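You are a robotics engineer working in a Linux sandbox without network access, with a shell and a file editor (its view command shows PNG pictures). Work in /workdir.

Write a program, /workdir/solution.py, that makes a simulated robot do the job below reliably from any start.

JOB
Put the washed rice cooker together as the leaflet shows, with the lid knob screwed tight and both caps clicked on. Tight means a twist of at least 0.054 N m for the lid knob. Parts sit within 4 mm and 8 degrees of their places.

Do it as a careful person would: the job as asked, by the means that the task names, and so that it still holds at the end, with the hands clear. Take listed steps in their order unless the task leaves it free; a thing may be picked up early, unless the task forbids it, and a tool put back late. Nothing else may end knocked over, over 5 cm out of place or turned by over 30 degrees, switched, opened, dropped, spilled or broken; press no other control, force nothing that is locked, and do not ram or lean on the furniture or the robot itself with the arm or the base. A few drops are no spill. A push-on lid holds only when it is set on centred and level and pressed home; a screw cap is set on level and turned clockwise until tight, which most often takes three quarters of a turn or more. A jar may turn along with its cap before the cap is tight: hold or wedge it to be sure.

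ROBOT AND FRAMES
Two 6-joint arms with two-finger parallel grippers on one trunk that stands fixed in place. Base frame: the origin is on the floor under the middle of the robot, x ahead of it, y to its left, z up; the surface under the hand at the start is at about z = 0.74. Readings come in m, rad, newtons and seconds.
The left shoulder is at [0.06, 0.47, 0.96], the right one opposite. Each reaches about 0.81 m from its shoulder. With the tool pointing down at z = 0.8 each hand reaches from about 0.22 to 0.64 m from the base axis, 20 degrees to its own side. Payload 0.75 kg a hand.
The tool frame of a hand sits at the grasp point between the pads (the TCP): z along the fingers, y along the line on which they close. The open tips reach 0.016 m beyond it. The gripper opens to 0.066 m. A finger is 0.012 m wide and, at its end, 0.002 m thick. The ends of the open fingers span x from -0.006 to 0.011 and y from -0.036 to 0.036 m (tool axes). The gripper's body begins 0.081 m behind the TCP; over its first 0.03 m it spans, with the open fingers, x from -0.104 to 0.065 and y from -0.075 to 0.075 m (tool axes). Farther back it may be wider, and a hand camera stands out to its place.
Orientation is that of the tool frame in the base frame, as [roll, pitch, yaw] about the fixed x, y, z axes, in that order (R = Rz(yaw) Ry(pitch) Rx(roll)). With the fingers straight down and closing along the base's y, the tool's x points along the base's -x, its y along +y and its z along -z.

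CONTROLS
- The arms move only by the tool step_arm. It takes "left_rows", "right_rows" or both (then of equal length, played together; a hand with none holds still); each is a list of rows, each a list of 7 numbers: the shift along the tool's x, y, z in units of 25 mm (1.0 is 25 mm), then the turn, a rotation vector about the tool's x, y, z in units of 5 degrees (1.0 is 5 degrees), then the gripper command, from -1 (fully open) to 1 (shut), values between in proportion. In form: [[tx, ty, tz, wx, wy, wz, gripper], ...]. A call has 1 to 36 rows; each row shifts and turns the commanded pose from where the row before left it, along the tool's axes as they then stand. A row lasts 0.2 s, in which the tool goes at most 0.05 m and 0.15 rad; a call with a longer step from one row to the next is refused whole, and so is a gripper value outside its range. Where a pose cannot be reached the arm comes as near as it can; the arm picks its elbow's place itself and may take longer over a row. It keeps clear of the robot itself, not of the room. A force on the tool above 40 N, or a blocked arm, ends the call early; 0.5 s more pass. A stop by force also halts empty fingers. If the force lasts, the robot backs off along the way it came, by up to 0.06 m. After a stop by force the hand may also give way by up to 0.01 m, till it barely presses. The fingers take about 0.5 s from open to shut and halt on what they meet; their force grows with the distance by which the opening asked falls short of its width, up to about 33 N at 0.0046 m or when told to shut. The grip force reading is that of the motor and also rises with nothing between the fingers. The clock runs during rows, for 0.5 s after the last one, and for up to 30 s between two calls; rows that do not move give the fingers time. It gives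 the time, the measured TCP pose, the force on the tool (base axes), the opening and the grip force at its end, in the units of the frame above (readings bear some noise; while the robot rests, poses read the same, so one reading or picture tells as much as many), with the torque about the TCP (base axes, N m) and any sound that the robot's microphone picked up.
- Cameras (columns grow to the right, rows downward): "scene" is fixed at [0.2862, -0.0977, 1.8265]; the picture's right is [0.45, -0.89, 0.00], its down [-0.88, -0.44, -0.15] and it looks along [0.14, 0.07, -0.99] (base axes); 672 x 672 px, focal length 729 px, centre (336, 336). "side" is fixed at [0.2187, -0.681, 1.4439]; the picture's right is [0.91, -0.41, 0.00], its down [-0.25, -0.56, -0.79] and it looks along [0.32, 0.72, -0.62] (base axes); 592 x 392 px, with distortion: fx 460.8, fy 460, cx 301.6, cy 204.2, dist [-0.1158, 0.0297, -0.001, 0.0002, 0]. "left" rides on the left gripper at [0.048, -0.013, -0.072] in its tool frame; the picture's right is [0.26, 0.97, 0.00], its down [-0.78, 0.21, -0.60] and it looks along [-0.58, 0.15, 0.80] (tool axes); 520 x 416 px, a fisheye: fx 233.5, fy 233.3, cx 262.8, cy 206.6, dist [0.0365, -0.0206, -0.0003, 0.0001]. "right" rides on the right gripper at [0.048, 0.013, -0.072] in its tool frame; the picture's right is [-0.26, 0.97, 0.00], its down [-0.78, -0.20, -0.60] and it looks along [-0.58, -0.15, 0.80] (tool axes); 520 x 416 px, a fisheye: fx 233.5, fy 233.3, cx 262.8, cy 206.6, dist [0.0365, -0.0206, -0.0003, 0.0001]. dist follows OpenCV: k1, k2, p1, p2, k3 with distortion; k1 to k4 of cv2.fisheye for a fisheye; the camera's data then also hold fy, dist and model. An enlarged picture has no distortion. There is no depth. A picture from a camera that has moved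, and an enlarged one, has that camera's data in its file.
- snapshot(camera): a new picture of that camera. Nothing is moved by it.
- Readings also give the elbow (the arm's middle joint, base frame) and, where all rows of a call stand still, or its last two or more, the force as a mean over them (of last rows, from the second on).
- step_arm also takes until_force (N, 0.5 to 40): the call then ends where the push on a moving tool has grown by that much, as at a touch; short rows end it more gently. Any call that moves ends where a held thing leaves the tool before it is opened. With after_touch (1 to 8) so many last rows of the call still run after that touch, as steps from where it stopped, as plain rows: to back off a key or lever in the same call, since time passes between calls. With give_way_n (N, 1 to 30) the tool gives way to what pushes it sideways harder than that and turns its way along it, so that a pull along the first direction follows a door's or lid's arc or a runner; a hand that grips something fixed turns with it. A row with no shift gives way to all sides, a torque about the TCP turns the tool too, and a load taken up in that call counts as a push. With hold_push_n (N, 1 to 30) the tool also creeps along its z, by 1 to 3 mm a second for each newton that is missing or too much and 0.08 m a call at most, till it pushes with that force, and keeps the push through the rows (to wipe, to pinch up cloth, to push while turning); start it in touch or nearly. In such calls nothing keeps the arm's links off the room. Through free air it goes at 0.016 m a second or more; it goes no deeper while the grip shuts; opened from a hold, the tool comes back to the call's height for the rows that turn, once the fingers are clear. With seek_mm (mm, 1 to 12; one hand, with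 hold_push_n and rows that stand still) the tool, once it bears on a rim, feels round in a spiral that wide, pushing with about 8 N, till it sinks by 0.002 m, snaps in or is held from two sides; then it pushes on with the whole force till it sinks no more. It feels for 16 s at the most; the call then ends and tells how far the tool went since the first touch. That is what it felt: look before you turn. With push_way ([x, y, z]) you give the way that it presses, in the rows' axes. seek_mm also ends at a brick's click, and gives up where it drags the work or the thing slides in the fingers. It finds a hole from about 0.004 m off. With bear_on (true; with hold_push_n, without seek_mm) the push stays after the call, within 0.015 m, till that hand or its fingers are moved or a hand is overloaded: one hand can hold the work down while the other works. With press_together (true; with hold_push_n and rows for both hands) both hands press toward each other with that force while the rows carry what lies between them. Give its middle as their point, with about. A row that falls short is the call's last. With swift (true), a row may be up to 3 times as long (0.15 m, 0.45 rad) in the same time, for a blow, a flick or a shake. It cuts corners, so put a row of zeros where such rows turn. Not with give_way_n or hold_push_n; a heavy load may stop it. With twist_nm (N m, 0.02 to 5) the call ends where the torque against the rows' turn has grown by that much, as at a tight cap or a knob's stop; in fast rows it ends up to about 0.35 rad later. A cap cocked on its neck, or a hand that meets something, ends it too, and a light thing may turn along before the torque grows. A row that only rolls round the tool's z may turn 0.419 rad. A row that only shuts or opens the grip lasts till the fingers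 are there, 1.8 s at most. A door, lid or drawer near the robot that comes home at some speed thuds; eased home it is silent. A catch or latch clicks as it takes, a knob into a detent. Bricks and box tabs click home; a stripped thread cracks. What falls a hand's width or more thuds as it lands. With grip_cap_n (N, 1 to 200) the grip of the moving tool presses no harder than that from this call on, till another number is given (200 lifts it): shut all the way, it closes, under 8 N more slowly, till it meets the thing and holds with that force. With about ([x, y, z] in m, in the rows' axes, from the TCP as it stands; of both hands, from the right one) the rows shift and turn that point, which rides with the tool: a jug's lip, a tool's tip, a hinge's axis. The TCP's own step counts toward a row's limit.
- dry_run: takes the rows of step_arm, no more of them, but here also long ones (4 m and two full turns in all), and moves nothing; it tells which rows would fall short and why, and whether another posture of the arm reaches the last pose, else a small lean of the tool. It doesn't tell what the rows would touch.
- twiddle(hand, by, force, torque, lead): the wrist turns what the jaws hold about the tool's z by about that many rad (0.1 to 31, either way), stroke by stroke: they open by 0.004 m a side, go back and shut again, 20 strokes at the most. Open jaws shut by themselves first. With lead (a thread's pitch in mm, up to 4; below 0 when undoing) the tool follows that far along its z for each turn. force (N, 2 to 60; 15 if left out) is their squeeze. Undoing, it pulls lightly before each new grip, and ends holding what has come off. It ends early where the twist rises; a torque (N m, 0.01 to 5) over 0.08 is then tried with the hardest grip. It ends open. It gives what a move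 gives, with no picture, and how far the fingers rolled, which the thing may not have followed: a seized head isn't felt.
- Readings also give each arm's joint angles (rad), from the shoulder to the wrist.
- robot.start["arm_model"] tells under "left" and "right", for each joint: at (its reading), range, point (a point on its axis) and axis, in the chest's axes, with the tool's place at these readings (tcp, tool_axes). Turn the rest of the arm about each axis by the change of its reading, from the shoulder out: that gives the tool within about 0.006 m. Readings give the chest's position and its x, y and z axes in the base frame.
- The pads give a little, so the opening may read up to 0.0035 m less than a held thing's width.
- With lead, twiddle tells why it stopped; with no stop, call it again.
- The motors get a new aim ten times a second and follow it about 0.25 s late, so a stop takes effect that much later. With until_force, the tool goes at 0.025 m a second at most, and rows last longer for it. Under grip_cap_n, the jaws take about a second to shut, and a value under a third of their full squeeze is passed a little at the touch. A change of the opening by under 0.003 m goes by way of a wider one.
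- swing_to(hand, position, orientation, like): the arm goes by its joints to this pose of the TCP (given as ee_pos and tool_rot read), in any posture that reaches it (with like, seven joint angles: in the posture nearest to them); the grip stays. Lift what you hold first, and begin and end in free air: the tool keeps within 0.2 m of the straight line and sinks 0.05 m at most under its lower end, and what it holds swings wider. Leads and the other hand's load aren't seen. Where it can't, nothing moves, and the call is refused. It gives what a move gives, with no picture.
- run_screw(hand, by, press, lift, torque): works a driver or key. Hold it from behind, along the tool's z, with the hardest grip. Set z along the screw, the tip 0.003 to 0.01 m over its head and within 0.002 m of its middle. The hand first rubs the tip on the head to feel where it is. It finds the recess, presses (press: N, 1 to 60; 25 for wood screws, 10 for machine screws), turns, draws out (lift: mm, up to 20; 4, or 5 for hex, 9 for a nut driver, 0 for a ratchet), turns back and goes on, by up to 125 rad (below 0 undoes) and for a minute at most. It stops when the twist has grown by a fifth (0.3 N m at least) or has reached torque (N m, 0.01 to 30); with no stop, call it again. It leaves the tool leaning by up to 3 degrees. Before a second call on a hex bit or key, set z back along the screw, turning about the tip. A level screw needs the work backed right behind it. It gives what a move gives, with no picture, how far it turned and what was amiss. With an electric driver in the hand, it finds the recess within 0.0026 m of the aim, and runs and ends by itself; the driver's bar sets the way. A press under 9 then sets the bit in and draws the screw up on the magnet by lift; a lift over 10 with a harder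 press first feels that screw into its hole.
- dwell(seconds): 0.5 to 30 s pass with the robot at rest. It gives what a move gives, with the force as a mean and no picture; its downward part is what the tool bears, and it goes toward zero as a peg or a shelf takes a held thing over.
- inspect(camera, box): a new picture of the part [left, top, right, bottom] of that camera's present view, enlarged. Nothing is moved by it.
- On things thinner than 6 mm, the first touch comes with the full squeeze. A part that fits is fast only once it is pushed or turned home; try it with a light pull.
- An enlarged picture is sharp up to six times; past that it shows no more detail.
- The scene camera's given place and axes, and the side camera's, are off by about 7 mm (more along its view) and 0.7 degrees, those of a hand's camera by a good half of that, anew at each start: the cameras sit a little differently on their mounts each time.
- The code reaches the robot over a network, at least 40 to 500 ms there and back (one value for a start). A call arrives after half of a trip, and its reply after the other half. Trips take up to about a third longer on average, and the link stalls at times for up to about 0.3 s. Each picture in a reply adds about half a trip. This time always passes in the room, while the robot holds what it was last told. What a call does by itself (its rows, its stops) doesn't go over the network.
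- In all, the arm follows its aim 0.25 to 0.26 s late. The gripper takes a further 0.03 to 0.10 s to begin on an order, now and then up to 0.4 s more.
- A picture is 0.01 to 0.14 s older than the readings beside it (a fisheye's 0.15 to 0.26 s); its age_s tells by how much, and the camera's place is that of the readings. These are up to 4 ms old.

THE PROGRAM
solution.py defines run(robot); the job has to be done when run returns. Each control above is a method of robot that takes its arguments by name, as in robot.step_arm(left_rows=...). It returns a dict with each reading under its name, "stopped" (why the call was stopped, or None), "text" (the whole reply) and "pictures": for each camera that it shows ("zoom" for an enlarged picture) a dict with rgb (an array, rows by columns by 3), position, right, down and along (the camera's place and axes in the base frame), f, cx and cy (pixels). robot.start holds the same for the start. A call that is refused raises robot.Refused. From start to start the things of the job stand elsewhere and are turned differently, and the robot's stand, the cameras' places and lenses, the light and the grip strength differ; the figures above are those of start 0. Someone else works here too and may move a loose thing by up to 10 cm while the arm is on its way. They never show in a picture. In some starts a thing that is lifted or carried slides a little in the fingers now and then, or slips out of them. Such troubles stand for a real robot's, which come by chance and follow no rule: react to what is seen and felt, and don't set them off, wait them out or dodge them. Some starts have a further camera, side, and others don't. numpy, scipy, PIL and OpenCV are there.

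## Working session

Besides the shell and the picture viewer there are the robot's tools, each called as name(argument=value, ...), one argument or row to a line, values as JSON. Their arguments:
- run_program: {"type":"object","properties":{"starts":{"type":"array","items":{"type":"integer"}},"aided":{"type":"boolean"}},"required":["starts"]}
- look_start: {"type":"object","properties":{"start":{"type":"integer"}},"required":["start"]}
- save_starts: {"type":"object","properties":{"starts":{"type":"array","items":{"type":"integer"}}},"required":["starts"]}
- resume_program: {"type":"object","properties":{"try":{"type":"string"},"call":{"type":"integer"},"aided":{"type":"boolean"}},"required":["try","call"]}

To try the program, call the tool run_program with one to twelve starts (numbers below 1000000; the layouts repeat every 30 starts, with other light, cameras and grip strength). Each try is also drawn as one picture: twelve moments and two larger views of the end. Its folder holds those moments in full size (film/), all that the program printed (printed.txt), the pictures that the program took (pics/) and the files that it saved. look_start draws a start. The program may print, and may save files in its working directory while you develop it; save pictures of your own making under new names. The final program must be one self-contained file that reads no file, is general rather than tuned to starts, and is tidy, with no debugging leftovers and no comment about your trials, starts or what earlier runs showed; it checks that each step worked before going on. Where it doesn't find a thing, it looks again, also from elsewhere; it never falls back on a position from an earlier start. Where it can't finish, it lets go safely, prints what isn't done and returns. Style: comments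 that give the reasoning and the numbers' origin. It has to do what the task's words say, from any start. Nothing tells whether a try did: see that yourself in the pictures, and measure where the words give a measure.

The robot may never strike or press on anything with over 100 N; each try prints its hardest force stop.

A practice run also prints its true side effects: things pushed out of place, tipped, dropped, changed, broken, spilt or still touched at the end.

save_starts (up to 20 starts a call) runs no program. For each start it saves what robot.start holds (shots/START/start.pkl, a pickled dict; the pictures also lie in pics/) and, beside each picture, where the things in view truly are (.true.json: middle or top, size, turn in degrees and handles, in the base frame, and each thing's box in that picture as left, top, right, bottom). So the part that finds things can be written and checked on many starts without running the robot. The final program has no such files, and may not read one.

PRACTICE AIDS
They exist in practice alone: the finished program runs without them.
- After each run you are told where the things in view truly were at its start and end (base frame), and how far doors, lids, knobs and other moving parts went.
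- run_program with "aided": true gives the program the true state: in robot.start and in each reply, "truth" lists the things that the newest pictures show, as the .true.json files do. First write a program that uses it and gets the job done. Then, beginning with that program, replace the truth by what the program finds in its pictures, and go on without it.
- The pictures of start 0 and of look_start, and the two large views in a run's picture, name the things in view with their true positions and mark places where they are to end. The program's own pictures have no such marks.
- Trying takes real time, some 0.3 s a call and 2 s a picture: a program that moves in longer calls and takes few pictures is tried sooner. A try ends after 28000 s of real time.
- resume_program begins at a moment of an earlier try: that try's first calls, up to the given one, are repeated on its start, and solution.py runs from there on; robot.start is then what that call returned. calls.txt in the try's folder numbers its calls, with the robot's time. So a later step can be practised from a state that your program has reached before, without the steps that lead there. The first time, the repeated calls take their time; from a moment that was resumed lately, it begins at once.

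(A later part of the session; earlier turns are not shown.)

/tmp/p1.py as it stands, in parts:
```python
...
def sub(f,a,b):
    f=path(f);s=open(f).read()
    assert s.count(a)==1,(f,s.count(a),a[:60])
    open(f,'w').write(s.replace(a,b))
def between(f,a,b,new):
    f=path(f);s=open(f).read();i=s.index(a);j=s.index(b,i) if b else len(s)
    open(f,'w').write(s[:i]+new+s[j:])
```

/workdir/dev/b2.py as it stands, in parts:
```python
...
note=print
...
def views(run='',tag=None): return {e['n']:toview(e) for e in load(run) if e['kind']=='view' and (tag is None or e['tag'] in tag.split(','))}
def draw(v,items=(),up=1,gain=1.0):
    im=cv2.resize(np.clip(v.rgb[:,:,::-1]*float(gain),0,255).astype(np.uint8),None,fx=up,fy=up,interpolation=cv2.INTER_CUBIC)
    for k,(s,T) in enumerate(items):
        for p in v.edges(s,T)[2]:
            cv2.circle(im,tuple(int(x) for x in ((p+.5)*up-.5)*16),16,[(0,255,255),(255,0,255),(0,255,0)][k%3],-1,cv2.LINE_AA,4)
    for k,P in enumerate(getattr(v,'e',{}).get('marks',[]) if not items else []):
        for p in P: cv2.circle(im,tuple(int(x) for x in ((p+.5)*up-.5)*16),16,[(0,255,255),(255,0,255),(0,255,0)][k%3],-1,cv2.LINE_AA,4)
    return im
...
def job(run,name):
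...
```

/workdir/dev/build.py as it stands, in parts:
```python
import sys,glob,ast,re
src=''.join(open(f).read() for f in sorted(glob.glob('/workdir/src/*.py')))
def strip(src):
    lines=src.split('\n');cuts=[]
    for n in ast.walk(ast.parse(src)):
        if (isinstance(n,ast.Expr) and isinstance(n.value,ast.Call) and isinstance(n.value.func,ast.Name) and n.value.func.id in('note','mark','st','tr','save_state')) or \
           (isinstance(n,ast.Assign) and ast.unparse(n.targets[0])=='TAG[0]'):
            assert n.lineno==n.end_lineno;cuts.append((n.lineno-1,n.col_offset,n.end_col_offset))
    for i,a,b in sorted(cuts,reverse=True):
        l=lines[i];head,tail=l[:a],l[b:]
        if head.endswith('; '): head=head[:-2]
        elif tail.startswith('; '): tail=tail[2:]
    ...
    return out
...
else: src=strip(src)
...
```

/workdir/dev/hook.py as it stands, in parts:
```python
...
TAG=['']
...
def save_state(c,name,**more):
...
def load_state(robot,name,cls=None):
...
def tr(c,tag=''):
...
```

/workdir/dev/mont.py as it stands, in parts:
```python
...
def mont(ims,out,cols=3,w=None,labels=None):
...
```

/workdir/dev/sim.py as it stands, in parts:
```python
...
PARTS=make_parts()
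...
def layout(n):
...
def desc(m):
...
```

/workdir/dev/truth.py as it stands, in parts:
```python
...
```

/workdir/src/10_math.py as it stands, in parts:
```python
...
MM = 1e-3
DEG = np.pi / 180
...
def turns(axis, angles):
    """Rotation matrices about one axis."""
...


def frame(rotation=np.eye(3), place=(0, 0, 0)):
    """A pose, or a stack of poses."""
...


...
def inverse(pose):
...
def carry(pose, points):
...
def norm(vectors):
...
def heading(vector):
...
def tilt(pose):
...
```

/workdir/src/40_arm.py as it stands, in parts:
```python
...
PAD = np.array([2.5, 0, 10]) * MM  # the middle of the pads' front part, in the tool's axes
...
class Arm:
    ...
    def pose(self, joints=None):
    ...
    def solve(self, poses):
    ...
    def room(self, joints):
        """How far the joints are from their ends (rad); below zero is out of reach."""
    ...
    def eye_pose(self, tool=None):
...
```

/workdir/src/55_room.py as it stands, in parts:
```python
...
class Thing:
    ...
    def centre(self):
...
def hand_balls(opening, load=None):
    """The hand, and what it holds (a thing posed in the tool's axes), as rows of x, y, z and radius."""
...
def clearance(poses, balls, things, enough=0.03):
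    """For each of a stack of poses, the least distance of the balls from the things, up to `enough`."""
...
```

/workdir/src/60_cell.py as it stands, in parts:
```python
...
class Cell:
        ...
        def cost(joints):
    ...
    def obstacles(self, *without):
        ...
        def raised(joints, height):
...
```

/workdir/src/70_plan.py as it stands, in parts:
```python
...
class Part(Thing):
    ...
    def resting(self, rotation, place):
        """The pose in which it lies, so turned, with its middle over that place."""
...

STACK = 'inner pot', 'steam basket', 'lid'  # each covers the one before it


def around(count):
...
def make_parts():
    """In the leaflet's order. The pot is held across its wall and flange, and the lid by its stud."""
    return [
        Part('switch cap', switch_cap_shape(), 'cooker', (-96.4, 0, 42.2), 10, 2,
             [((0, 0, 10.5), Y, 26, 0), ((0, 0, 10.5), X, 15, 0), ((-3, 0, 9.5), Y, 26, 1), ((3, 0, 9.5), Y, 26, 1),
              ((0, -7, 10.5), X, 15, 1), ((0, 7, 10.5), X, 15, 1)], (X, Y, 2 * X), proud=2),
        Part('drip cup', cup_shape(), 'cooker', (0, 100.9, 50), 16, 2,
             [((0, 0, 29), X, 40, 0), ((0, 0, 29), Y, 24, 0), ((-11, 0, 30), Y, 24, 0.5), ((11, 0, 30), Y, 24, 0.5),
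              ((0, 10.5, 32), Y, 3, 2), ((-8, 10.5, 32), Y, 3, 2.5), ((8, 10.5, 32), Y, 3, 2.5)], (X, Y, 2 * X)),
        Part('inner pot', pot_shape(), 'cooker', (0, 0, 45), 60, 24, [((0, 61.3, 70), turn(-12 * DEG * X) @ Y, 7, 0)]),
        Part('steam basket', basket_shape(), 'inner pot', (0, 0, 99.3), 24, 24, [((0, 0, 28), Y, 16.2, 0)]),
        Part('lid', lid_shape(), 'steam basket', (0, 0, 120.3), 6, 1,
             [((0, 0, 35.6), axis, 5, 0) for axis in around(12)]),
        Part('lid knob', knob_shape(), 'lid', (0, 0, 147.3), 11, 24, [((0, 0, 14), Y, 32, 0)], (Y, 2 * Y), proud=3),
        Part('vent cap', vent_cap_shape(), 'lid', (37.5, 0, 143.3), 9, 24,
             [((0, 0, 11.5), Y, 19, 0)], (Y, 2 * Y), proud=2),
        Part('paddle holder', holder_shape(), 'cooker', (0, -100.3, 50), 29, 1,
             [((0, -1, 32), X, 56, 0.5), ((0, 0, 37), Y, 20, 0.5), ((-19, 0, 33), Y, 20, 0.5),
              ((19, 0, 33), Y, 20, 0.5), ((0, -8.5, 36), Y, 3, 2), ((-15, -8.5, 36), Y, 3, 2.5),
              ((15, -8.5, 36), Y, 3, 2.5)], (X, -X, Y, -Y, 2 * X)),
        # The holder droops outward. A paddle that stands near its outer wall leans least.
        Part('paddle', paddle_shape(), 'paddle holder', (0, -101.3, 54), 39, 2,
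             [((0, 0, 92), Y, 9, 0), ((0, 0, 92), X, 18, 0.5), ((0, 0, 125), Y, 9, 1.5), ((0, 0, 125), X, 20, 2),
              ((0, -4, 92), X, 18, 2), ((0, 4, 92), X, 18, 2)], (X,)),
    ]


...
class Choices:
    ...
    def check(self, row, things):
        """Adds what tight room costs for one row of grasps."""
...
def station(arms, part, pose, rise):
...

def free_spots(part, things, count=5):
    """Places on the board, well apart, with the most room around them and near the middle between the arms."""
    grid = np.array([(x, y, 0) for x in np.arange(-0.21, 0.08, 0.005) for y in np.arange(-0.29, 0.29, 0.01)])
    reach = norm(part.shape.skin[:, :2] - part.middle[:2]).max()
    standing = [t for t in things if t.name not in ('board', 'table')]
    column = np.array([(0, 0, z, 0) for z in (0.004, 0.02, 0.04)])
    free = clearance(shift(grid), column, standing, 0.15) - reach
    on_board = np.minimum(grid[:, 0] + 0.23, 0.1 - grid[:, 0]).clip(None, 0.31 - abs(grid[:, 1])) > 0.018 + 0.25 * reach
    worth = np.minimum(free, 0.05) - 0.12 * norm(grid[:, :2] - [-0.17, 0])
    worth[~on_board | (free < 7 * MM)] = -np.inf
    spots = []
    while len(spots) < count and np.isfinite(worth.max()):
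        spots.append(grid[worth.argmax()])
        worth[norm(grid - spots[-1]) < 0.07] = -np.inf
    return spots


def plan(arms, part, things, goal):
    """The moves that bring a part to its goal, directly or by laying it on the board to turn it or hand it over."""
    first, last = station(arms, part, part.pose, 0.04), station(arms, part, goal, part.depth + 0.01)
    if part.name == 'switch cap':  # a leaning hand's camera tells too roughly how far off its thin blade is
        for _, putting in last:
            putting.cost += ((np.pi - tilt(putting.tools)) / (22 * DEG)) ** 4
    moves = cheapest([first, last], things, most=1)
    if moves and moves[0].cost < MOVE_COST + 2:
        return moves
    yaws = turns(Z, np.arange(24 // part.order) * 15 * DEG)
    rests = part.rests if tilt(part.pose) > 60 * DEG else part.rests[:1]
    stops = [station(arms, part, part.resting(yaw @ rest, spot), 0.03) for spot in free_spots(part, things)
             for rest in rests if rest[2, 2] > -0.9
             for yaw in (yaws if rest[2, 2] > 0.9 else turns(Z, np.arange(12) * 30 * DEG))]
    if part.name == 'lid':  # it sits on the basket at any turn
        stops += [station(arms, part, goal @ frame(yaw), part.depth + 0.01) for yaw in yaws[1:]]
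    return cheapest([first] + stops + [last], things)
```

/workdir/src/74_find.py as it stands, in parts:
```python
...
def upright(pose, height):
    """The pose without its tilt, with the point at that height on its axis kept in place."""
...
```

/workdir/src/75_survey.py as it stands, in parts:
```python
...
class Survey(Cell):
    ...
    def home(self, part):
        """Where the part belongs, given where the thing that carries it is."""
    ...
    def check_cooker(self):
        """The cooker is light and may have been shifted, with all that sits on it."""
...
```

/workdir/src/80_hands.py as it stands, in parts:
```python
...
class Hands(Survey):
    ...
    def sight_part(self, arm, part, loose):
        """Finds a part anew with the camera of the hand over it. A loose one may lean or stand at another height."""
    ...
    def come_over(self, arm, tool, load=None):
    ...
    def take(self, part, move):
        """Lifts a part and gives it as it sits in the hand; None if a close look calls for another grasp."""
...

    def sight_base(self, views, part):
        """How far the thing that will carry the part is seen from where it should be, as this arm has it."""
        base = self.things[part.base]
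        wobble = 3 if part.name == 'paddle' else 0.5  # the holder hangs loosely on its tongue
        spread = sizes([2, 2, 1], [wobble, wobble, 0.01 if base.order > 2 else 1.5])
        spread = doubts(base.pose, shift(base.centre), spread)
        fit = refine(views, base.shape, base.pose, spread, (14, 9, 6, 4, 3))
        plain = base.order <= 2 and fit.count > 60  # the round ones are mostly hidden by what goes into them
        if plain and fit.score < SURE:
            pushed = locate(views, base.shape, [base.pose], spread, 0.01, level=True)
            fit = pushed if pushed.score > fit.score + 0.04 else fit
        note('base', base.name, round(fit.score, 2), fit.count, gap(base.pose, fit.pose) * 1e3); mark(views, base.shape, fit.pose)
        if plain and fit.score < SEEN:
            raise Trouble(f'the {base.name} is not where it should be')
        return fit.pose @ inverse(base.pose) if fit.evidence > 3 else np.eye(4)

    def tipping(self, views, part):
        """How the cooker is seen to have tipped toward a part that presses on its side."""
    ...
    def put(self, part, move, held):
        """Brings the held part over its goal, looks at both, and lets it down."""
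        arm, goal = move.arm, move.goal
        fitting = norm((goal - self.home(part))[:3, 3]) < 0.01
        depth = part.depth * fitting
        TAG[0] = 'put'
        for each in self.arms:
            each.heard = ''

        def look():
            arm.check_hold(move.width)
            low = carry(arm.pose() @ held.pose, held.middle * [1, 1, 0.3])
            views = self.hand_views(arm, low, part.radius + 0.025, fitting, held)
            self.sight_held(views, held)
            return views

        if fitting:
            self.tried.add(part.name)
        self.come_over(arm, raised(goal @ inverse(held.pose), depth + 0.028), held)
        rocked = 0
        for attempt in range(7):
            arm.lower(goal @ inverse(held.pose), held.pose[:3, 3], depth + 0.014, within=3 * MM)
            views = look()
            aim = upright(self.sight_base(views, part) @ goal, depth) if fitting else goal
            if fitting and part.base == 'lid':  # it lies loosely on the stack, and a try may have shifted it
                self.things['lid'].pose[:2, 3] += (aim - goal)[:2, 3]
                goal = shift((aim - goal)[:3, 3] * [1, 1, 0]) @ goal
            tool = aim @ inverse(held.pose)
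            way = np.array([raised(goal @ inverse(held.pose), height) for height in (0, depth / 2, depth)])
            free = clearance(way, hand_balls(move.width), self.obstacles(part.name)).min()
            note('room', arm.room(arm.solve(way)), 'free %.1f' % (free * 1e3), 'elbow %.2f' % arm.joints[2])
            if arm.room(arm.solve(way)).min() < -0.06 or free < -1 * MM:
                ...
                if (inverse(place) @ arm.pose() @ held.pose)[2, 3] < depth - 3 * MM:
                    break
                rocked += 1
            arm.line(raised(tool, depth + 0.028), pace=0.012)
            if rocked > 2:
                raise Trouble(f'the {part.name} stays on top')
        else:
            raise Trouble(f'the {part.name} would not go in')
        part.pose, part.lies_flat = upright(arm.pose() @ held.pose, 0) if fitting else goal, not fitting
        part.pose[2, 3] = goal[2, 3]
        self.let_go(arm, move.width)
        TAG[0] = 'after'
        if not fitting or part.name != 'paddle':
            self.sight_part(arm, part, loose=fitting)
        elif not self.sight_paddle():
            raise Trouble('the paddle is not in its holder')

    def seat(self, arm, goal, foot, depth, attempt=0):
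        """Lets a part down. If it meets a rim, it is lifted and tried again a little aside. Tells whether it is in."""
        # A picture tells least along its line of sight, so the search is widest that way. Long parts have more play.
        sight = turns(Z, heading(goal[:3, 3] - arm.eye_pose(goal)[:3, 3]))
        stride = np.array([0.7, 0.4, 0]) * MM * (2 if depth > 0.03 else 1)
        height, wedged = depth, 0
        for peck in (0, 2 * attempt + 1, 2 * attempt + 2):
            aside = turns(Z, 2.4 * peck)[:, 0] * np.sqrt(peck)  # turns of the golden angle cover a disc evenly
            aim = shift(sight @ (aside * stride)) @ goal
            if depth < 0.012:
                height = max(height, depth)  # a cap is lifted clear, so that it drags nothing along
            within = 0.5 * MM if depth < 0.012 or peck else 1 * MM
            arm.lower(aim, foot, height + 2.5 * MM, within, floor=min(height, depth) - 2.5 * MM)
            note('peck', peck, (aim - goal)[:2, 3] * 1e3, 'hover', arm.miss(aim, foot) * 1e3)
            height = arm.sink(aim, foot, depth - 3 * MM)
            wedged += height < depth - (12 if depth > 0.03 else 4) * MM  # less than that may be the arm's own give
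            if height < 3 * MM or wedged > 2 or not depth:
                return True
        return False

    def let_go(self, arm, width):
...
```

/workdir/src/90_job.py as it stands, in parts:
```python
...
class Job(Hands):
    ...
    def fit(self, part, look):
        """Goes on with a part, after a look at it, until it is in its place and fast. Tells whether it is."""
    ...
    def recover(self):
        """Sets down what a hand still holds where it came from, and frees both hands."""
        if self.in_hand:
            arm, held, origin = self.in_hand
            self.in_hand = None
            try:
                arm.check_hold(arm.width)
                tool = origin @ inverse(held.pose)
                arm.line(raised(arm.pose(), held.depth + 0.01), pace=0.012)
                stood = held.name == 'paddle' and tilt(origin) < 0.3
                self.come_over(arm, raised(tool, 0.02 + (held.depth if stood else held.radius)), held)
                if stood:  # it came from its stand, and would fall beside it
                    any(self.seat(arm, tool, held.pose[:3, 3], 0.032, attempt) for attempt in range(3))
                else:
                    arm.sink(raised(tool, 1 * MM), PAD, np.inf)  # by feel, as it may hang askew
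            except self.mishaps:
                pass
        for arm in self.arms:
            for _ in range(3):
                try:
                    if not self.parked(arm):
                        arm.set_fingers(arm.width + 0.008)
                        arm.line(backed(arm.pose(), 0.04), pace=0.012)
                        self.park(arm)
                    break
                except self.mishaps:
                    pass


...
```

```bash
cd /workdir; cat > /tmp/e.py <<'EOF'
exec(open('/workdir/dev/p1.py').read())
between('80_hands',"                place = self.tipping(look(), part) @ goal\n","                rocked += 1\n",'''                place = self.tipping(look(), part) @ goal
                left = (inverse(place) @ arm.pose() @ held.pose)[:3, 3]
                note('left', left * 1e3)
                if left[2] < depth - 3 * MM and norm(left[:2]) < 12 * MM:
                    break
''')
EOF
cat dev/p1.py | head -20; python3 /tmp/e.py; sed -n '/if self.seat(arm, tool, held/,/stays on top/p' src/80_hands.py
cat > exp/e18.py <<'EOF'
import os,glob
def experiment(robot):
    n=os.getcwd().split('start')[-1].split('_')[0]
    src=[f for f in sorted(glob.glob(f'/workdir/runs/04[3-6]_start{n}/s8.pkl'))][-1]
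    c=load_state(robot,src);p=c.things['paddle']
    c.check_cooker();c.check(p)
    m=plan(c.arms,p,c.obstacles(p.name),c.home(p))[0];held=c.take(p,m);a=m.arm
    rng=np.random.default_rng(int(n))
    spot=np.array([-0.13,-0.17,0.02])+rng.uniform(-1,1,3)*[0.03,0.03,0]
    for k in range(200):
        T=frame(turns(Z,rng.uniform(-3.14,3.14))@turns(X,0.35),spot)@inverse(held.pose)
        if a.room(a.solve(T))>0.1: break
    c.come_over(a,T,held);c.let_go(a,m.width);c.recover();save_state(c,'flat.pkl')
    note('FIT',c.fit(p,c.find));tr(c,'paddle')
EOF
python3 dev/build.py exp/e18.py; (ulimit -v 3500000; timeout 500 python3 dev/sim.py 0 3 9 13 14 18 28 | cut -c1-110)
```

```text
def path(f): return f if '/' in f else f'/workdir/src/{f}.py'
def sub(f,a,b):
    f=path(f);s=open(f).read()
    assert s.count(a)==1,(f,s.count(a),a[:60])
    open(f,'w').write(s.replace(a,b))
def between(f,a,b,new):
    f=path(f);s=open(f).read();i=s.index(a);j=s.index(b,i) if b else len(s)
    open(f,'w').write(s[:i]+new+s[j:])
            if self.seat(arm, tool, held.pose[:3, 3], depth, attempt):
                if not fitting or part.name in STACK:
                    break
                # A part that was merely pushed back in the fingers, or has tipped the cooker, would fall off.
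                place = self.tipping(look(), part) @ goal
                left = (inverse(place) @ arm.pose() @ held.pose)[:3, 3]
                note('left', left * 1e3)
                if left[2] < depth - 3 * MM and norm(left[:2]) < 12 * MM:
                    break
                rocked += 1
            arm.line(raised(tool, depth + 0.028), pace=0.012)
            if rocked > 2:
                raise Trouble(f'the {part.name} stays on top')
[('switch cap', (576, 2)), ('drip cup', (416, 2)), ('inner pot', (26, 24)), ('steam basket', (32, 24)), ('lid'
0 |cap Lw26:0@161>0@30(1) Lw26:45@30>45@75(7) Lw26:15@-105>15@0(1) |cup Lw40:0@0>0@0(0) |pot Lw7:12@-105>12@-7
3 |cap Rw15:15@59>15@45(2) Lw26:15@-45>15@0(1) |cup Lw40:0@0>0@0(0) |pot Lw7:12@-120>12@-90(1) |bas Lw16:15@29
9 |cap Rw26:15@169>15@105(2) Lw26:15@-75>15@0(1) |cup Lw40:15@-48>15@-90(1) |pot Lw7:12@-59>12@-45(1) |bas Lw1
13 |cap Rw26:30@-120>30@89(4) Lw26:15@-90>15@0(1) |cup Lw40:15@9>15@-90(1) |pot Lw7:12@-62>12@-45(1) |bas Lw16
14 |cap Rw15:15@-61>15@0(3) Lw26:15@-90>15@0(1) |cup Lw40:15@-89>15@-90(1) |pot Lw7:12@-60>12@-45(1) |bas Lw16
18 |cap Lw26:7@-24>7@-120(3) Lw26:45@59>45@29(6) Lw26:15@29>15@0(1) |cup Lw40:0@0>0@0(0) |pot Lw7:12@-120>12@-
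28 |cap Rw26:15@72>15@75(2) Lw26:15@-105>15@0(1) |cup Lw40:30@-45>22@-90(1) |pot Lw7:12@-60>12@-45(1) |bas Lw1
```

resume_program(
  try="046_start321",
  call=674,
  aided=true,
)

```text
start 321: the program ran to its end; ended at 1154 s after 35 calls; force stops 0; side effects: none; picture: runs/047_start321/film.png
truly, at the start (base frame, m): inner pot middle [0.636, 0.329, 0.789], turned -90.0 degrees; steam basket middle [0.469, 0.329, 0.768], turned -90.0 degrees; cooker lid middle [0.626, -0.075, 0.769], turned -4.0 degrees; drip cup middle [0.441, 0.163, 0.769], turned 42.0 degrees; paddle holder middle [0.397, -0.145, 0.771], turned 179.0 degrees; rice paddle middle [0.456, -0.172, 0.824], turned -90.0 degrees; lid knob middle [0.418, 0.23, 0.761], turned -174.0 degrees; vent cap middle [0.517, -0.025, 0.757], turned 84.0 degrees; switch cap middle [0.39, -0.048, 0.757], turned -114.0 degrees; tamari flask middle [0.416, -0.305, 0.756], turned -87.0 degrees; mirin flask middle [0.491, -0.305, 0.756], turned -94.0 degrees; starch packet middle [0.571, -0.303, 0.758], turned -85.0 degrees; walnut board middle [0.551, 0.104, 0.761], turned -90.0 degrees; rice cooker middle [0.601, 0.115, 0.802], turned -90.0 degrees; sesame tin middle [0.656, -0.26, 0.759], turned -82.0 degrees
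truly, at the end (base frame, m): inner pot middle [0.618, 0.104, 0.834], turned -136.0 degrees; steam basket middle [0.617, 0.104, 0.867], turned 164.0 degrees; cooker lid middle [0.616, 0.104, 0.889], turned -92.0 degrees; drip cup middle [0.616, 0.205, 0.819], turned 90.0 degrees; paddle holder middle [0.614, 0.007, 0.821], turned -91.0 degrees; rice paddle middle [0.578, -0.047, 0.754], turned -24.0 degrees; lid knob middle [0.616, 0.104, 0.908], turned 109.0 degrees; vent cap middle [0.654, 0.103, 0.9], turned 8.0 degrees; switch cap middle [0.519, 0.105, 0.801], turned -92.0 degrees; brown carton left bottom flap middle [0.436, -0.475, 0.748], turned to 0.0 degrees (shut 90.0, open 0.0); brown carton front bottom flap middle [0.432, -0.505, 0.742], turned to 0.0 degrees (shut 90.0, open 0.0); tamari flask middle [0.416, -0.305, 0.756], turned -87.0 degrees; brown carton left wall middle [0.516, -0.475, 0.748], turned to 2.0 degrees (shut 90.0, open 0.0); dinner tray middle [0.494, 0.584, 0.749], turned -90.0 degrees; brown carton middle [0.516, -0.505, 0.742], turned -90.0 degrees; brown carton back bottom flap middle [0.432, -0.645, 0.751], turned to 0.0 degrees (shut 90.0, open 0.0)
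truly, parts that move: brown carton left bottom flap turns from 90 (shut) to 0 (open) degrees: 0 at the start, 0 to 0 on the way, 0 at the end; brown carton front bottom flap turns from 90 (shut) to 0 (open) degrees: 0 at the start, 0 to 0 on the way, 0 at the end; brown carton left wall turns from 90 (shut) to 0 (open) degrees: 2 at the start, 2 to 2 on the way, 2 at the end; brown carton back bottom flap turns from 90 (shut) to 0 (open) degrees: 0 at the start, 0 to 0 on the way, 0 at the end; brown carton left top flap turns from 90 (shut) to 0 (open) degrees: 0 at the start, 0 to 0 on the way, 0 at the end
paddle: no way to take the paddle to its place.
paddle: no way to take the paddle to its place.
paddle: no way to take the paddle to its place.
paddle: no way to take the paddle to its place.
paddle: no way to take the paddle to its place.
```

```bash
cd /workdir; cut -c1-170 runs/047_start321/notes.txt; cat > /tmp/p3.py <<'EOF'
exec(open('/workdir/dev/b2.py').read())
V=views('047');L=list(V.items())[-4:]
mont([draw(v) for n,v in L],'v/a.png',4,450,[str(n) for n,v in L])
EOF
python3 /tmp/p3.py
```

```text
[2 1152s] cooker 0.6 [-0.3 -0.1 -0.   0.  -0.  -6. ]
[3 1154s] check paddle 0.37 [  0.8  -0.2  -0.   -3.8  -0.8 -11.7]
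[5 1158s] look paddle 0.44 168 [-6.9 -0.4 -2.8 16.8 28.4 23.6]
[11 1161s] pick miss [-0.6 -0.  -2.1 -1.5 -6.5 -5.6]
[12 1163s] shut pad [-161.5 -276.9  126.1] w 7.8 gf 27 F [-1.  -0.7  2.9] M [-1. -3. -6.]
[13 1165s] lifted pad [-161.9 -276.5  176.8] w 7.8 gf 27 F [ 3.5  4.6 -5. ] M [ -2. -12.  -3.]
[16 1174s] open pad [ -79.5 -151.2  133.7] w 25.0 gf 0 F [-7.8 -3.6  3. ] M [-18.  -2.  -7.]
[20 1180s] SAVED flat.pkl after call 20
[21 1181s] cooker 0.61 [-0.3 -0.1 -0.   0.  -0.  -6.2]
[23 1184s] search paddle [  -8. -168.   87.] 0.47
[23 1185s] TROUBLE no way to take the paddle to its place
[24 1186s] cooker 0.6 [-0.3 -0.1 -0.   0.  -0.  -6.2]
[26 1189s] search paddle [  -8. -168.   87.] 0.47
[26 1189s] TROUBLE no way to take the paddle to its place
[27 1191s] cooker 0.61 [-0.3 -0.1 -0.   0.  -0.  -6.2]
[29 1194s] search paddle [  -8. -168.   87.] 0.47
[29 1194s] TROUBLE no way to take the paddle to its place
[30 1196s] cooker 0.6 [-0.3 -0.1 -0.   0.  -0.1 -6.3]
[32 1199s] search paddle [  -8. -168.   87.] 0.47
[32 1200s] TROUBLE no way to take the paddle to its place
[33 1202s] cooker 0.6 [-0.3 -0.1 -0.   0.  -0.1 -6.2]
[35 1204s] search paddle [  -8. -168.   87.] 0.47
[35 1205s] TROUBLE no way to take the paddle to its place
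[35 1205s] FIT False
[35 1205s]    truth paddle rice padd [578. -47. 754.] y-24.0 t90; rice cook [601. 115. 802.] y-90.0 t0;
[35 1205s] end
```

View /workdir/v/a.png

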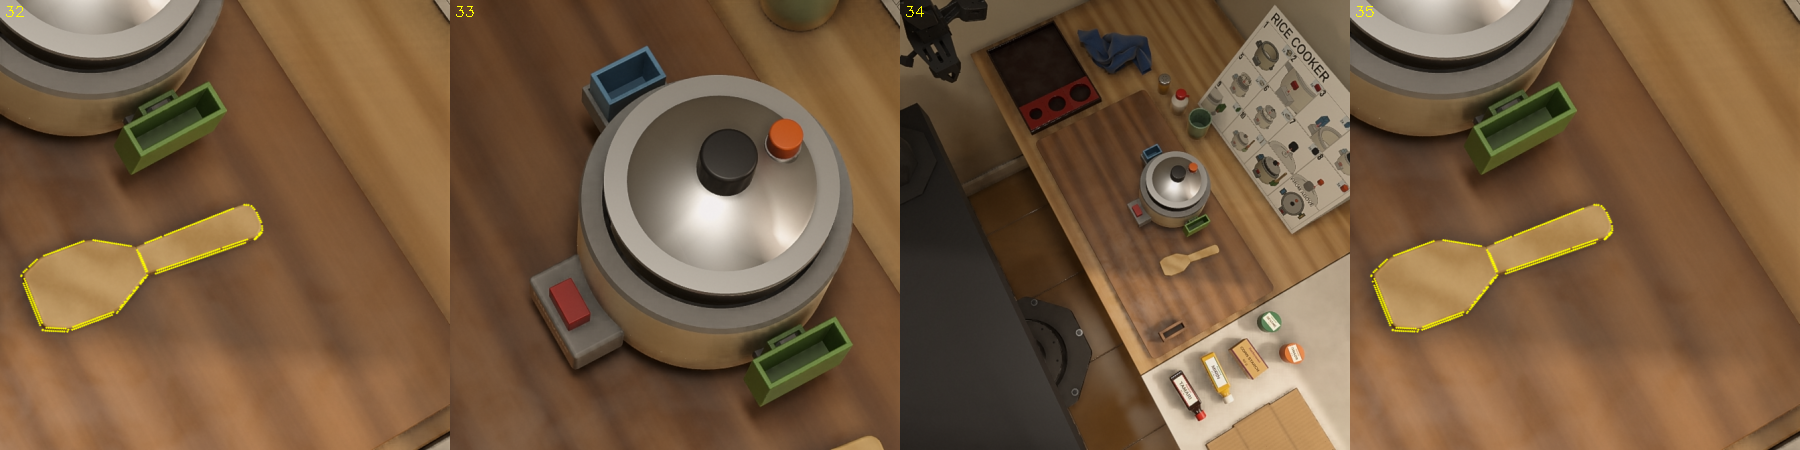

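```bash
cd /workdir; cat > /tmp/p4.py <<'EOF'
exec(open('/workdir/dev/b2.py').read())
c=job('047','flat');p=c.things['paddle']
p.pose=frame(turns(Z,-0.15)@turns(Y,np.pi/2)@turns(Z,np.pi/2),[-0.11,-0.145,0.0045])
print(p.pose)
things=c.obstacles('paddle')
first=station(c.arms,p,p.pose,0.04)
for a,(t,_) in zip(c.arms,first):
    ok=np.flatnonzero(np.isfinite(t.cost.min(1)));print(a.name,len(ok))
    for r in ok: t.check(r,things)
    ok=np.flatnonzero(np.isfinite(t.cost.min(1)));print(len(ok))
    for r in ok[:60]: print(r,carry(p.grasps[r,0],PAD)*1e3,p.grasps[r,0][:3,2],t.cost[r].min().round(1))
print(hand_balls(0.025)[:40]*1e3)
EOF
python3 /tmp/p4.py; cat src/55_room.py
```

```text
[[ 0.1 -0.   1.  -0.1]
 [ 1.   0.  -0.1 -0.1]
 [-0.   1.   0.   0. ]
 [ 0.   0.   0.   1. ]]
left 0
0
right 0
0
[[ -2.4 -12.5  16.    0. ]
 [ -2.4 -14.5  16.    0. ]
 [  2.4 -12.5  16.    0. ]
 [  2.4 -14.5  16.    0. ]
 [  7.3 -12.5  16.    0. ]
 [  7.3 -14.5  16.    0. ]
 [ -3.4 -12.8  13.    0. ]
 [ -3.4 -15.8  13.    0. ]
 [  2.3 -12.8  13.    0. ]
 [  2.3 -15.8  13.    0. ]
 [  8.1 -12.8  13.    0. ]
 [  8.1 -15.8  13.    0. ]
 [ -4.5 -13.1  10.    0. ]
 [ -4.5 -17.1  10.    0. ]
 [  2.2 -13.1  10.    0. ]
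 [  2.2 -17.1  10.    0. ]
 [  8.9 -13.1  10.    0. ]
 [  8.9 -17.1  10.    0. ]
 [ -5.9 -13.5   6.    0. ]
 [ -5.9 -18.9   6.    0. ]
 [  2.  -13.5   6.    0. ]
 [  2.  -18.9   6.    0. ]
 [  9.9 -13.5   6.    0. ]
 [  9.9 -18.9   6.    0. ]
 [ -7.3 -13.9   2.    0. ]
 [ -7.3 -20.6   2.    0. ]
 [  1.8 -13.9   2.    0. ]
 [  1.8 -20.6   2.    0. ]
 [ 11.  -13.9   2.    0. ]
 [ 11.  -20.6   2.    0. ]
 [ -8.7 -14.3  -2.    0. ]
 [ -8.7 -22.5  -2.    0. ]
 [  1.8 -14.3  -2.    0. ]
 [  1.8 -22.5  -2.    0. ]
 [ 12.2 -14.3  -2.    0. ]
 [ 12.2 -22.5  -2.    0. ]
 [-10.4 -14.8  -7.    0. ]
 [-10.4 -25.   -7.    0. ]
 [  1.8 -14.8  -7.    0. ]
 [  1.8 -25.   -7.    0. ]]


# ---------------------------------------------------------------- keeping clear

class Thing:
    """A shape at a pose in the world."""

    home, order = np.eye(4), 1

    def __init__(self, name, shape, pose=None):
        self.name, self.shape, self.pose = name, shape, pose
        self.low, self.high = shape.skin.min(0), shape.skin.max(0)
        self.middle = (self.low + self.high) / 2
        self.radius = norm(shape.skin - self.middle).max()

    def at(self, pose):
        twin = copy.copy(self)
        twin.pose = pose
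        return twin

    @property
    def centre(self):
        return carry(self.pose, self.middle)


def slab(name, *ends, pose=np.eye(4)):
    """A block that is only there to be kept clear of."""
    return Thing(name, Shape().block(cuboid(*ends), spacing=0), pose)


def finger_points():
    """Points on the finger on the +y side when shut, from its cross-sections (z; x from, to; y from, to)."""
    sections = np.array([(16, -2.4, 7.3, 0, 2), (0, -8, 11.5, 1.6, 9), (-20, -15, 19, 3.5, 19), (-38, -22, 31, 5.3, 29),
                         (-52, -29, 32, 6, 30), (-81, -20, 20, 7, 30)])
    points = []
    for z in (16, 13, 10, 6, 2, -2, -7, -12, -18, -24, -31, -38, -45, -52, -62, -72):
        x0, x1, y0, y1 = (np.interp(-z, -sections[:, 0], column) for column in sections.T[1:])
        points += [(x, y, z) for x in np.linspace(x0, x1, 3 if z > -10 else 4) for y in (y0, y1)]
        points += [(x, (y0 + y1) / 2, z) for x in (x0, x1) if z < -10]
    return np.array(points) * MM


FINGER = finger_points()
# The rest of the hand as balls (x, y, z, radius): rails, motor, wrist, the bracket at the back, and the camera.
PALM = np.array([(x, y, -94, 18) for x in (-5, 5) for y in range(-60, 61, 20)] +
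                [(-12, 0, -120, 38), (-8, 0, -160, 38), (0, 0, -200, 42)] +
                [(x, y, -122, 24) for x in (-55, -78, -100) for y in (-10, 10)] +
                [(x, y, z, 14) for x, z in ((50, -76), (52, -96), (32, -92)) for y in (-14, 0, 14)]) * MM


def hand_balls(opening, load=None):
    """The hand, and what it holds (a thing posed in the tool's axes), as rows of x, y, z and radius."""
    points = [(FINGER + Y * opening / 2) * [1, side, 1] for side in (-1, 1)]
    if load is not None:
        points.append(carry(load.pose, load.shape.skin))
    return np.vstack([np.pad(np.vstack(points), ((0, 0), (0, 1))), PALM])


def clearance(poses, balls, things, enough=0.03):
    """For each of a stack of poses, the least distance of the balls from the things, up to `enough`."""
    points = carry(poses, balls[:, :3])
    radii = np.broadcast_to(balls[:, 3], points.shape[:2])
    least = np.full(points.shape[:2], enough)
    extent = (norm(balls[:, :3]) + balls[:, 3]).max()
    for thing in things:
        if (norm(poses[:, :3, 3] - thing.centre) < thing.radius + extent + enough).any():
            local = carry(inverse(thing.pose), points)
            near = np.maximum(thing.low - local, local - thing.high).max(-1) - radii < least
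            if near.any():
                least[near] = np.minimum(least[near], thing.shape.distance(local[near]) - radii[near])
    return least.min(1)
```

```bash
cd /workdir; cat > /tmp/p4.py <<'EOF'
exec(open('/workdir/dev/b2.py').read())
c=job('047','flat');p=c.things['paddle']
p.pose=frame(turns(Z,-0.15)@turns(Y,np.pi/2)@turns(Z,np.pi/2),[-0.11,-0.145,0.0045])
import collections
print(collections.Counter((tuple((carry(g,PAD)*1e3).round()),round(w*1e3)) for g,w in zip(p.grasps[:,0],p.widths)))
T=p.pose@p.grasps[p.widths>0.012,0];a=c.arms[1]
lean=np.pi-tilt(T);q=a.solve(T)
for t,l,j in list(zip(T,lean,q))[:96]:
    if l<95*DEG: print(round(l/DEG),t[:3,2],t[:3,0],j,round(a.room(j),2))
print(a.low,a.high)
EOF
python3 /tmp/p4.py
```

```text
Counter({((np.float64(0.0), np.float64(0.0), np.float64(92.0)), 9): 76, ((np.float64(0.0), np.float64(0.0), np.float64(92.0)), 18): 76, ((np.float64(0.0), np.float64(0.0), np.float64(125.0)), 20): 76, ((np.float64(0.0), np.float64(-4.0), np.float64(92.0)), 18): 75, ((np.float64(0.0), np.float64(4.0), np.float64(92.0)), 18): 75, ((np.float64(0.0), np.float64(0.0), np.float64(125.0)), 9): 72})
45 [ 0.7 -0.1 -0.7] [-0.7  0.1 -0.7] [ 0.8  1.3  0.6 -0.8  1.   1.3] -0.1
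38 [ 0.6 -0.1 -0.8] [-0.8  0.1 -0.6] [ 0.8  1.3  0.5 -0.6  1.1  1.1] -0.12
30 [ 0.5 -0.1 -0.9] [-0.9  0.1 -0.5] [ 0.8  1.3  0.5 -0.5  1.2  1. ] -0.1
23 [ 0.4 -0.1 -0.9] [-0.9  0.1 -0.4] [ 0.7  1.3  0.5 -0.3  1.2  0.9] -0.09
15 [ 0.3 -0.  -1. ] [-1.   0.1 -0.3] [ 0.7  1.2  0.5 -0.2  1.3  0.9] -0.09
8 [ 0.1 -0.  -1. ] [-1.   0.1 -0.1] [ 0.7  1.2  0.5 -0.1  1.4  0.8] -0.09
0 [-0. -0. -1.] [-1.   0.1  0. ] [ 0.6  1.2  0.5 -0.   1.5  0.8] -0.09
8 [-0.1  0.  -1. ] [-1.   0.1  0.1] [0.6 1.2 0.5 0.1 1.6 0.7] -0.09
15 [-0.3  0.  -1. ] [-1.   0.1  0.3] [0.6 1.2 0.5 0.2 1.7 0.7] -0.09
23 [-0.4  0.1 -0.9] [-0.9  0.1  0.4] [0.6 1.3 0.5 0.3 1.8 0.7] -0.09
30 [-0.5  0.1 -0.9] [-0.9  0.1  0.5] [0.5 1.3 0.5 0.3 1.8 0.7] -0.09
38 [-0.6  0.1 -0.8] [-0.8  0.1  0.6] [0.5 1.3 0.5 0.4 1.9 0.7] -0.11
45 [-0.7  0.1 -0.7] [-0.7  0.1  0.7] [0.5 1.3 0.5 0.5 2.  0.7] -0.13
53 [-0.8  0.1 -0.6] [-0.6  0.1  0.8] [0.5 1.3 0.5 0.6 2.1 0.7] -0.16
60 [-0.9  0.1 -0.5] [-0.5  0.1  0.9] [0.5 1.4 0.5 0.7 2.2 0.7] -0.18
68 [-0.9  0.1 -0.4] [-0.4  0.1  0.9] [0.5 1.4 0.5 0.8 2.3 0.8] -0.21
75 [-1.   0.1 -0.3] [-0.3  0.   1. ] [0.5 1.4 0.5 0.9 2.3 0.8] -0.24
83 [-1.   0.1 -0.1] [-0.1  0.   1. ] [0.5 1.5 0.5 1.  2.4 0.9] -0.27
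90 [-1.   0.1 -0. ] [-0.  0.  1.] [0.5 1.5 0.5 1.1 2.5 0.9] -0.31
53 [ 0.8 -0.1 -0.6] [ 0.6 -0.1  0.8] [ 0.9  1.3  0.7 -1.   0.9 -1.6] -0.08
45 [ 0.7 -0.1 -0.7] [ 0.7 -0.1  0.7] [ 0.8  1.3  0.6 -0.8  1.  -1.8] -0.09
38 [ 0.6 -0.1 -0.8] [ 0.8 -0.1  0.6] [ 0.8  1.3  0.5 -0.6  1.1 -2. ] -0.13
30 [ 0.5 -0.1 -0.9] [ 0.9 -0.1  0.5] [ 0.8  1.3  0.5 -0.5  1.2 -2.1] -0.1
23 [ 0.4 -0.1 -0.9] [ 0.9 -0.1  0.4] [ 0.7  1.3  0.5 -0.3  1.2 -2.2] -0.09
15 [ 0.3 -0.  -1. ] [ 1.  -0.1  0.3] [ 0.7  1.2  0.5 -0.2  1.3 -2.3] -0.09
8 [ 0.1 -0.  -1. ] [ 1.  -0.1  0.1] [ 0.7  1.2  0.5 -0.1  1.4 -2.3] -0.09
0 [-0. -0. -1.] [ 1.  -0.1  0. ] [ 0.7  1.2  0.5  0.   1.5 -2.4] -0.09
8 [-0.1  0.  -1. ] [ 1.  -0.1 -0.1] [ 0.6  1.2  0.5  0.1  1.6 -2.4] -0.09
15 [-0.3  0.  -1. ] [ 1.  -0.1 -0.3] [ 0.6  1.2  0.5  0.2  1.7 -2.4] -0.09
23 [-0.4  0.1 -0.9] [ 0.9 -0.1 -0.4] [ 0.6  1.3  0.5  0.3  1.8 -2.4] -0.09
30 [-0.5  0.1 -0.9] [ 0.9 -0.1 -0.5] [ 0.6  1.3  0.5  0.3  1.9 -2.5] -0.09
38 [-0.6  0.1 -0.8] [ 0.8 -0.1 -0.6] [ 0.5  1.3  0.5  0.4  1.9 -2.5] -0.11
45 [-0.7  0.1 -0.7] [ 0.7 -0.1 -0.7] [ 0.5  1.3  0.5  0.5  2.  -2.4] -0.13
53 [-0.8  0.1 -0.6] [ 0.6 -0.1 -0.8] [ 0.5  1.3  0.5  0.6  2.1 -2.4] -0.15
60 [-0.9  0.1 -0.5] [ 0.5 -0.1 -0.9] [ 0.5  1.4  0.5  0.7  2.2 -2.4] -0.18
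68 [-0.9  0.1 -0.4] [ 0.4 -0.1 -0.9] [ 0.5  1.4  0.5  0.8  2.3 -2.4] -0.21
75 [-1.   0.1 -0.3] [ 0.3 -0.  -1. ] [ 0.5  1.4  0.5  0.9  2.3 -2.3] -0.24
83 [-1.   0.1 -0.1] [ 0.1 -0.  -1. ] [ 0.5  1.4  0.5  1.   2.4 -2.3] -0.27
90 [-1.   0.1 -0. ] [ 0. -0. -1.] [ 0.5  1.5  0.5  1.1  2.5 -2.2] -0.31
45 [ 0.7 -0.1 -0.7] [-0.7  0.1 -0.7] [ 0.8  1.3  0.5 -0.8  1.   1.2] -0.15
38 [ 0.6 -0.1 -0.8] [-0.8  0.1 -0.6] [ 0.8  1.3  0.5 -0.6  1.1  1.1] -0.12
30 [ 0.5 -0.1 -0.9] [-0.9  0.1 -0.5] [ 0.7  1.3  0.5 -0.5  1.1  1. ] -0.1
23 [ 0.4 -0.1 -0.9] [-0.9  0.1 -0.4] [ 0.7  1.3  0.5 -0.3  1.2  0.9] -0.09
15 [ 0.3 -0.  -1. ] [-1.   0.1 -0.3] [ 0.7  1.2  0.5 -0.2  1.3  0.8] -0.09
8 [ 0.1 -0.  -1. ] [-1.   0.1 -0.1] [ 0.6  1.2  0.5 -0.1  1.4  0.8] -0.09
0 [-0. -0. -1.] [-1.   0.1  0. ] [ 0.6  1.2  0.5 -0.   1.5  0.7] -0.09
8 [-0.1  0.  -1. ] [-1.   0.1  0.1] [0.6 1.2 0.5 0.1 1.6 0.7] -0.09
15 [-0.3  0.  -1. ] [-1.   0.1  0.3] [0.6 1.2 0.5 0.2 1.7 0.7] -0.09
23 [-0.4  0.1 -0.9] [-0.9  0.1  0.4] [0.5 1.3 0.5 0.3 1.8 0.7] -0.09
30 [-0.5  0.1 -0.9] [-0.9  0.1  0.5] [0.5 1.3 0.5 0.3 1.9 0.7] -0.09
38 [-0.6  0.1 -0.8] [-0.8  0.1  0.6] [0.5 1.3 0.5 0.4 1.9 0.7] -0.11
45 [-0.7  0.1 -0.7] [-0.7  0.1  0.7] [0.5 1.3 0.5 0.5 2.  0.7] -0.13
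53 [-0.8  0.1 -0.6] [-0.6  0.1  0.8] [0.5 1.3 0.5 0.6 2.1 0.7] -0.15
60 [-0.9  0.1 -0.5] [-0.5  0.1  0.9] [0.5 1.4 0.5 0.6 2.2 0.7] -0.18
68 [-0.9  0.1 -0.4] [-0.4  0.1  0.9] [0.5 1.4 0.5 0.7 2.3 0.7] -0.21
75 [-1.   0.1 -0.3] [-0.3  0.   1. ] [0.5 1.4 0.5 0.8 2.4 0.8] -0.24
83 [-1.   0.1 -0.1] [-0.1  0.   1. ] [0.4 1.4 0.5 1.  2.4 0.9] -0.27
90 [-1.   0.1 -0. ] [-0.  0.  1.] [0.4 1.5 0.5 1.1 2.5 0.9] -0.33
[-3.1 -1.8  0.5 -3.1  0.1 -3.1] [3.1 1.2 3.1 3.1 2.2 3.1]
```

```bash
cd /workdir; cat > /tmp/e.py <<'EOF'
exec(open('/workdir/dev/p1.py').read())
sub('70_plan','''             [((0, 0, 92), Y, 9, 0), ((0, 0, 92), X, 18, 0.5), ((0, 0, 125), Y, 9, 1.5), ((0, 0, 125), X, 20, 2),
              ((0, -4, 92), X, 18, 2), ((0, 4, 92), X, 18, 2)], (X,)),''','''             [((0, 0, 92), Y, 9, 0), ((0, 0, 92), X, 19, 0.5), ((0, 0, 125), Y, 9, 1.5), ((0, 0, 125), X, 20, 2),
              ((0, 3.5, 92), X, 19, 2), ((0, 3.5, 128), X, 20, 3), ((0, 3.5, 30), X, 46, 3)], (X,)),''')
sub('70_plan','''def free_spots(part, things, count=5):''','''def free_spots(part, rests, things, count=5):''')
sub('70_plan','''    reach = norm(part.shape.skin[:, :2] - part.middle[:2]).max()
''','''    reach = max(norm((part.shape.skin - part.middle) @ rest[:2].T).max() for rest in rests)
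''')
between('70_plan',"    rests = part.rests if tilt(part.pose) > 60 * DEG","    if part.name == 'lid':  # it sits",'''    rests = [rest for rest in part.rests if rest[2, 2] > -0.9] if tilt(part.pose) > 60 * DEG else part.rests[:1]
    stops = []
    if part.name == 'paddle':  # it stays upright only in its stand
        rests = part.rests[1:]
        stops += [station(arms, part, raised(t.pose, 2 * MM), STAND_DEPTH + 0.01) for t in things if t.name == 'stand']
    stops += [station(arms, part, part.resting(yaw @ rest, spot), 0.03) for spot in free_spots(part, rests, things)
              for rest in rests for yaw in (yaws if rest[2, 2] > 0.9 else turns(Z, np.arange(12) * 30 * DEG))]
''')
sub('70_plan','''STACK = 'inner pot', 'steam basket', 'lid'  # each covers the one before it
''','''STACK = 'inner pot', 'steam basket', 'lid'  # each covers the one before it
STAND_DEPTH = 30 * MM  # of the paddle in its stand
''')
sub('80_hands','''    def sight_base(self, views, part):
        """How far the thing that will carry the part is seen from where it should be, as this arm has it."""
        base = self.things[part.base]
        wobble = 3 if part.name == 'paddle' else 0.5  # the holder hangs loosely on its tongue
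''','''    def sight_base(self, views, base):
        """How far the thing that will carry a part is seen from where it should be, as this arm has it."""
        wobble = 3 if base.name == 'paddle holder' else 0.5  # it hangs loosely on its tongue
''')
sub('80_hands','''        plain = base.order <= 2 and fit.count > 60  # the round ones are mostly hidden by what goes into them
''','''        # The round ones are mostly hidden by what goes into them, and the stand is of the board's wood.
        plain = base.order <= 2 and base.name != 'stand' and fit.count > 60
''')
sub('80_hands','''        depth = part.depth * fitting
        TAG[0] = 'put'
''','''        standing = part.name == 'paddle' and tilt(goal) < 1 and not fitting
        base, depth = self.things['stand' if standing else part.base], STAND_DEPTH * standing + part.depth * fitting
        TAG[0] = 'put'
''')
sub('80_hands','''part.radius + 0.025, fitting, held)''','''part.radius + 0.025, depth > 0, held)''')
sub('80_hands','''upright(self.sight_base(views, part) @ goal, depth) if fitting else goal''','''upright(self.sight_base(views, base) @ goal, depth) if depth else goal''')
sub('80_hands','''                if not fitting or part.name in STACK:''','''                if not depth or part.name in STACK:''')
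sub('80_hands','''upright(arm.pose() @ held.pose, 0) if fitting else goal, not fitting''','''upright(arm.pose() @ held.pose, 0) if fitting else goal, not depth''')
sub('80_hands','''self.sight_part(arm, part, loose=fitting)''','''self.sight_part(arm, part, loose=depth > 0)''')
sub('80_hands','''(2 if depth > 0.03 else 1)''','''(2 if deep else 1)''')
sub('80_hands','''(12 if depth > 0.03 else 4)''','''(12 if deep else 4)''')
sub('80_hands','''        sight = turns(Z, heading(goal[:3, 3] - arm.eye_pose(goal)[:3, 3]))
''','''        sight, deep = turns(Z, heading(goal[:3, 3] - arm.eye_pose(goal)[:3, 3])), depth >= STAND_DEPTH
''')
sub('90_job','''held.pose[:3, 3], 0.032, attempt)''','''held.pose[:3, 3], STAND_DEPTH, attempt)''')
EOF
python3 /tmp/e.py
cat > /tmp/p5.py <<'EOF'
__name__='x'
exec(open('/workdir/dev/sim.py').read())
rng=np.random.default_rng(0)
for n in (21,8,19,0,18,3):
    ce=layout(n);print('layout',n,-ce.arms[0].base[:2,3])
    for p in PARTS: ce.things[p.name].pose=p.home
    p=ce.things['paddle']
    for k in range(8):
        while True:
            p.pose=p.resting(turns(Z,rng.uniform(-3.14,3.14))@p.rests[1],np.array([rng.uniform(-.2,.04),rng.uniform(-.27,-.1),0]))
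            if clearance(p.pose[None],np.pad(p.shape.skin,((0,0),(0,1))),ce.obstacles('paddle','board','table'))[0]>0.001: break
        t=time.time();ms=plan(ce.arms,p,ce.obstacles(p.name),p.home)
        print('  ',p.centre[:2]*1e3,round(heading(p.pose[:3,2])/DEG),' '.join(desc(m)+'S'*(tilt(m.goal)<1) for m in ms) or 'NONE','%.0fs'%(time.time()-t),flush=True)
EOF
(ulimit -v 3500000; timeout 570 python3 /tmp/p5.py)
```

```text
layout 21 [0.6 0.1]
   [ -24.9 -177.6] -52 NONE 0sTraceback (most recent call last):
  File "/tmp/p5.py", line 13, in <module>
    print('  ',p.centre[:2]*1e3,round(heading(p.pose[:3,2])/DEG),' '.join(desc(m)+'S'*(tilt(m.goal)<1) for m in ms) or 'NONE','%.0fs'%(time.time()-t),flush=True)
                                                                 ~~~~~~~~^^^^^^^^^^^^^^^^^^^^^^^^^^^^^^^^^^^^^^^^^^
  File "/tmp/p5.py", line 13, in <genexpr>
    print('  ',p.centre[:2]*1e3,round(heading(p.pose[:3,2])/DEG),' '.join(desc(m)+'S'*(tilt(m.goal)<1) for m in ms) or 'NONE','%.0fs'%(time.time()-t),flush=True)
                                                                                  ~~~^^~~~~~~~~~~~~~~~
TypeError: can't multiply sequence by non-int of type 'numpy.bool'
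```

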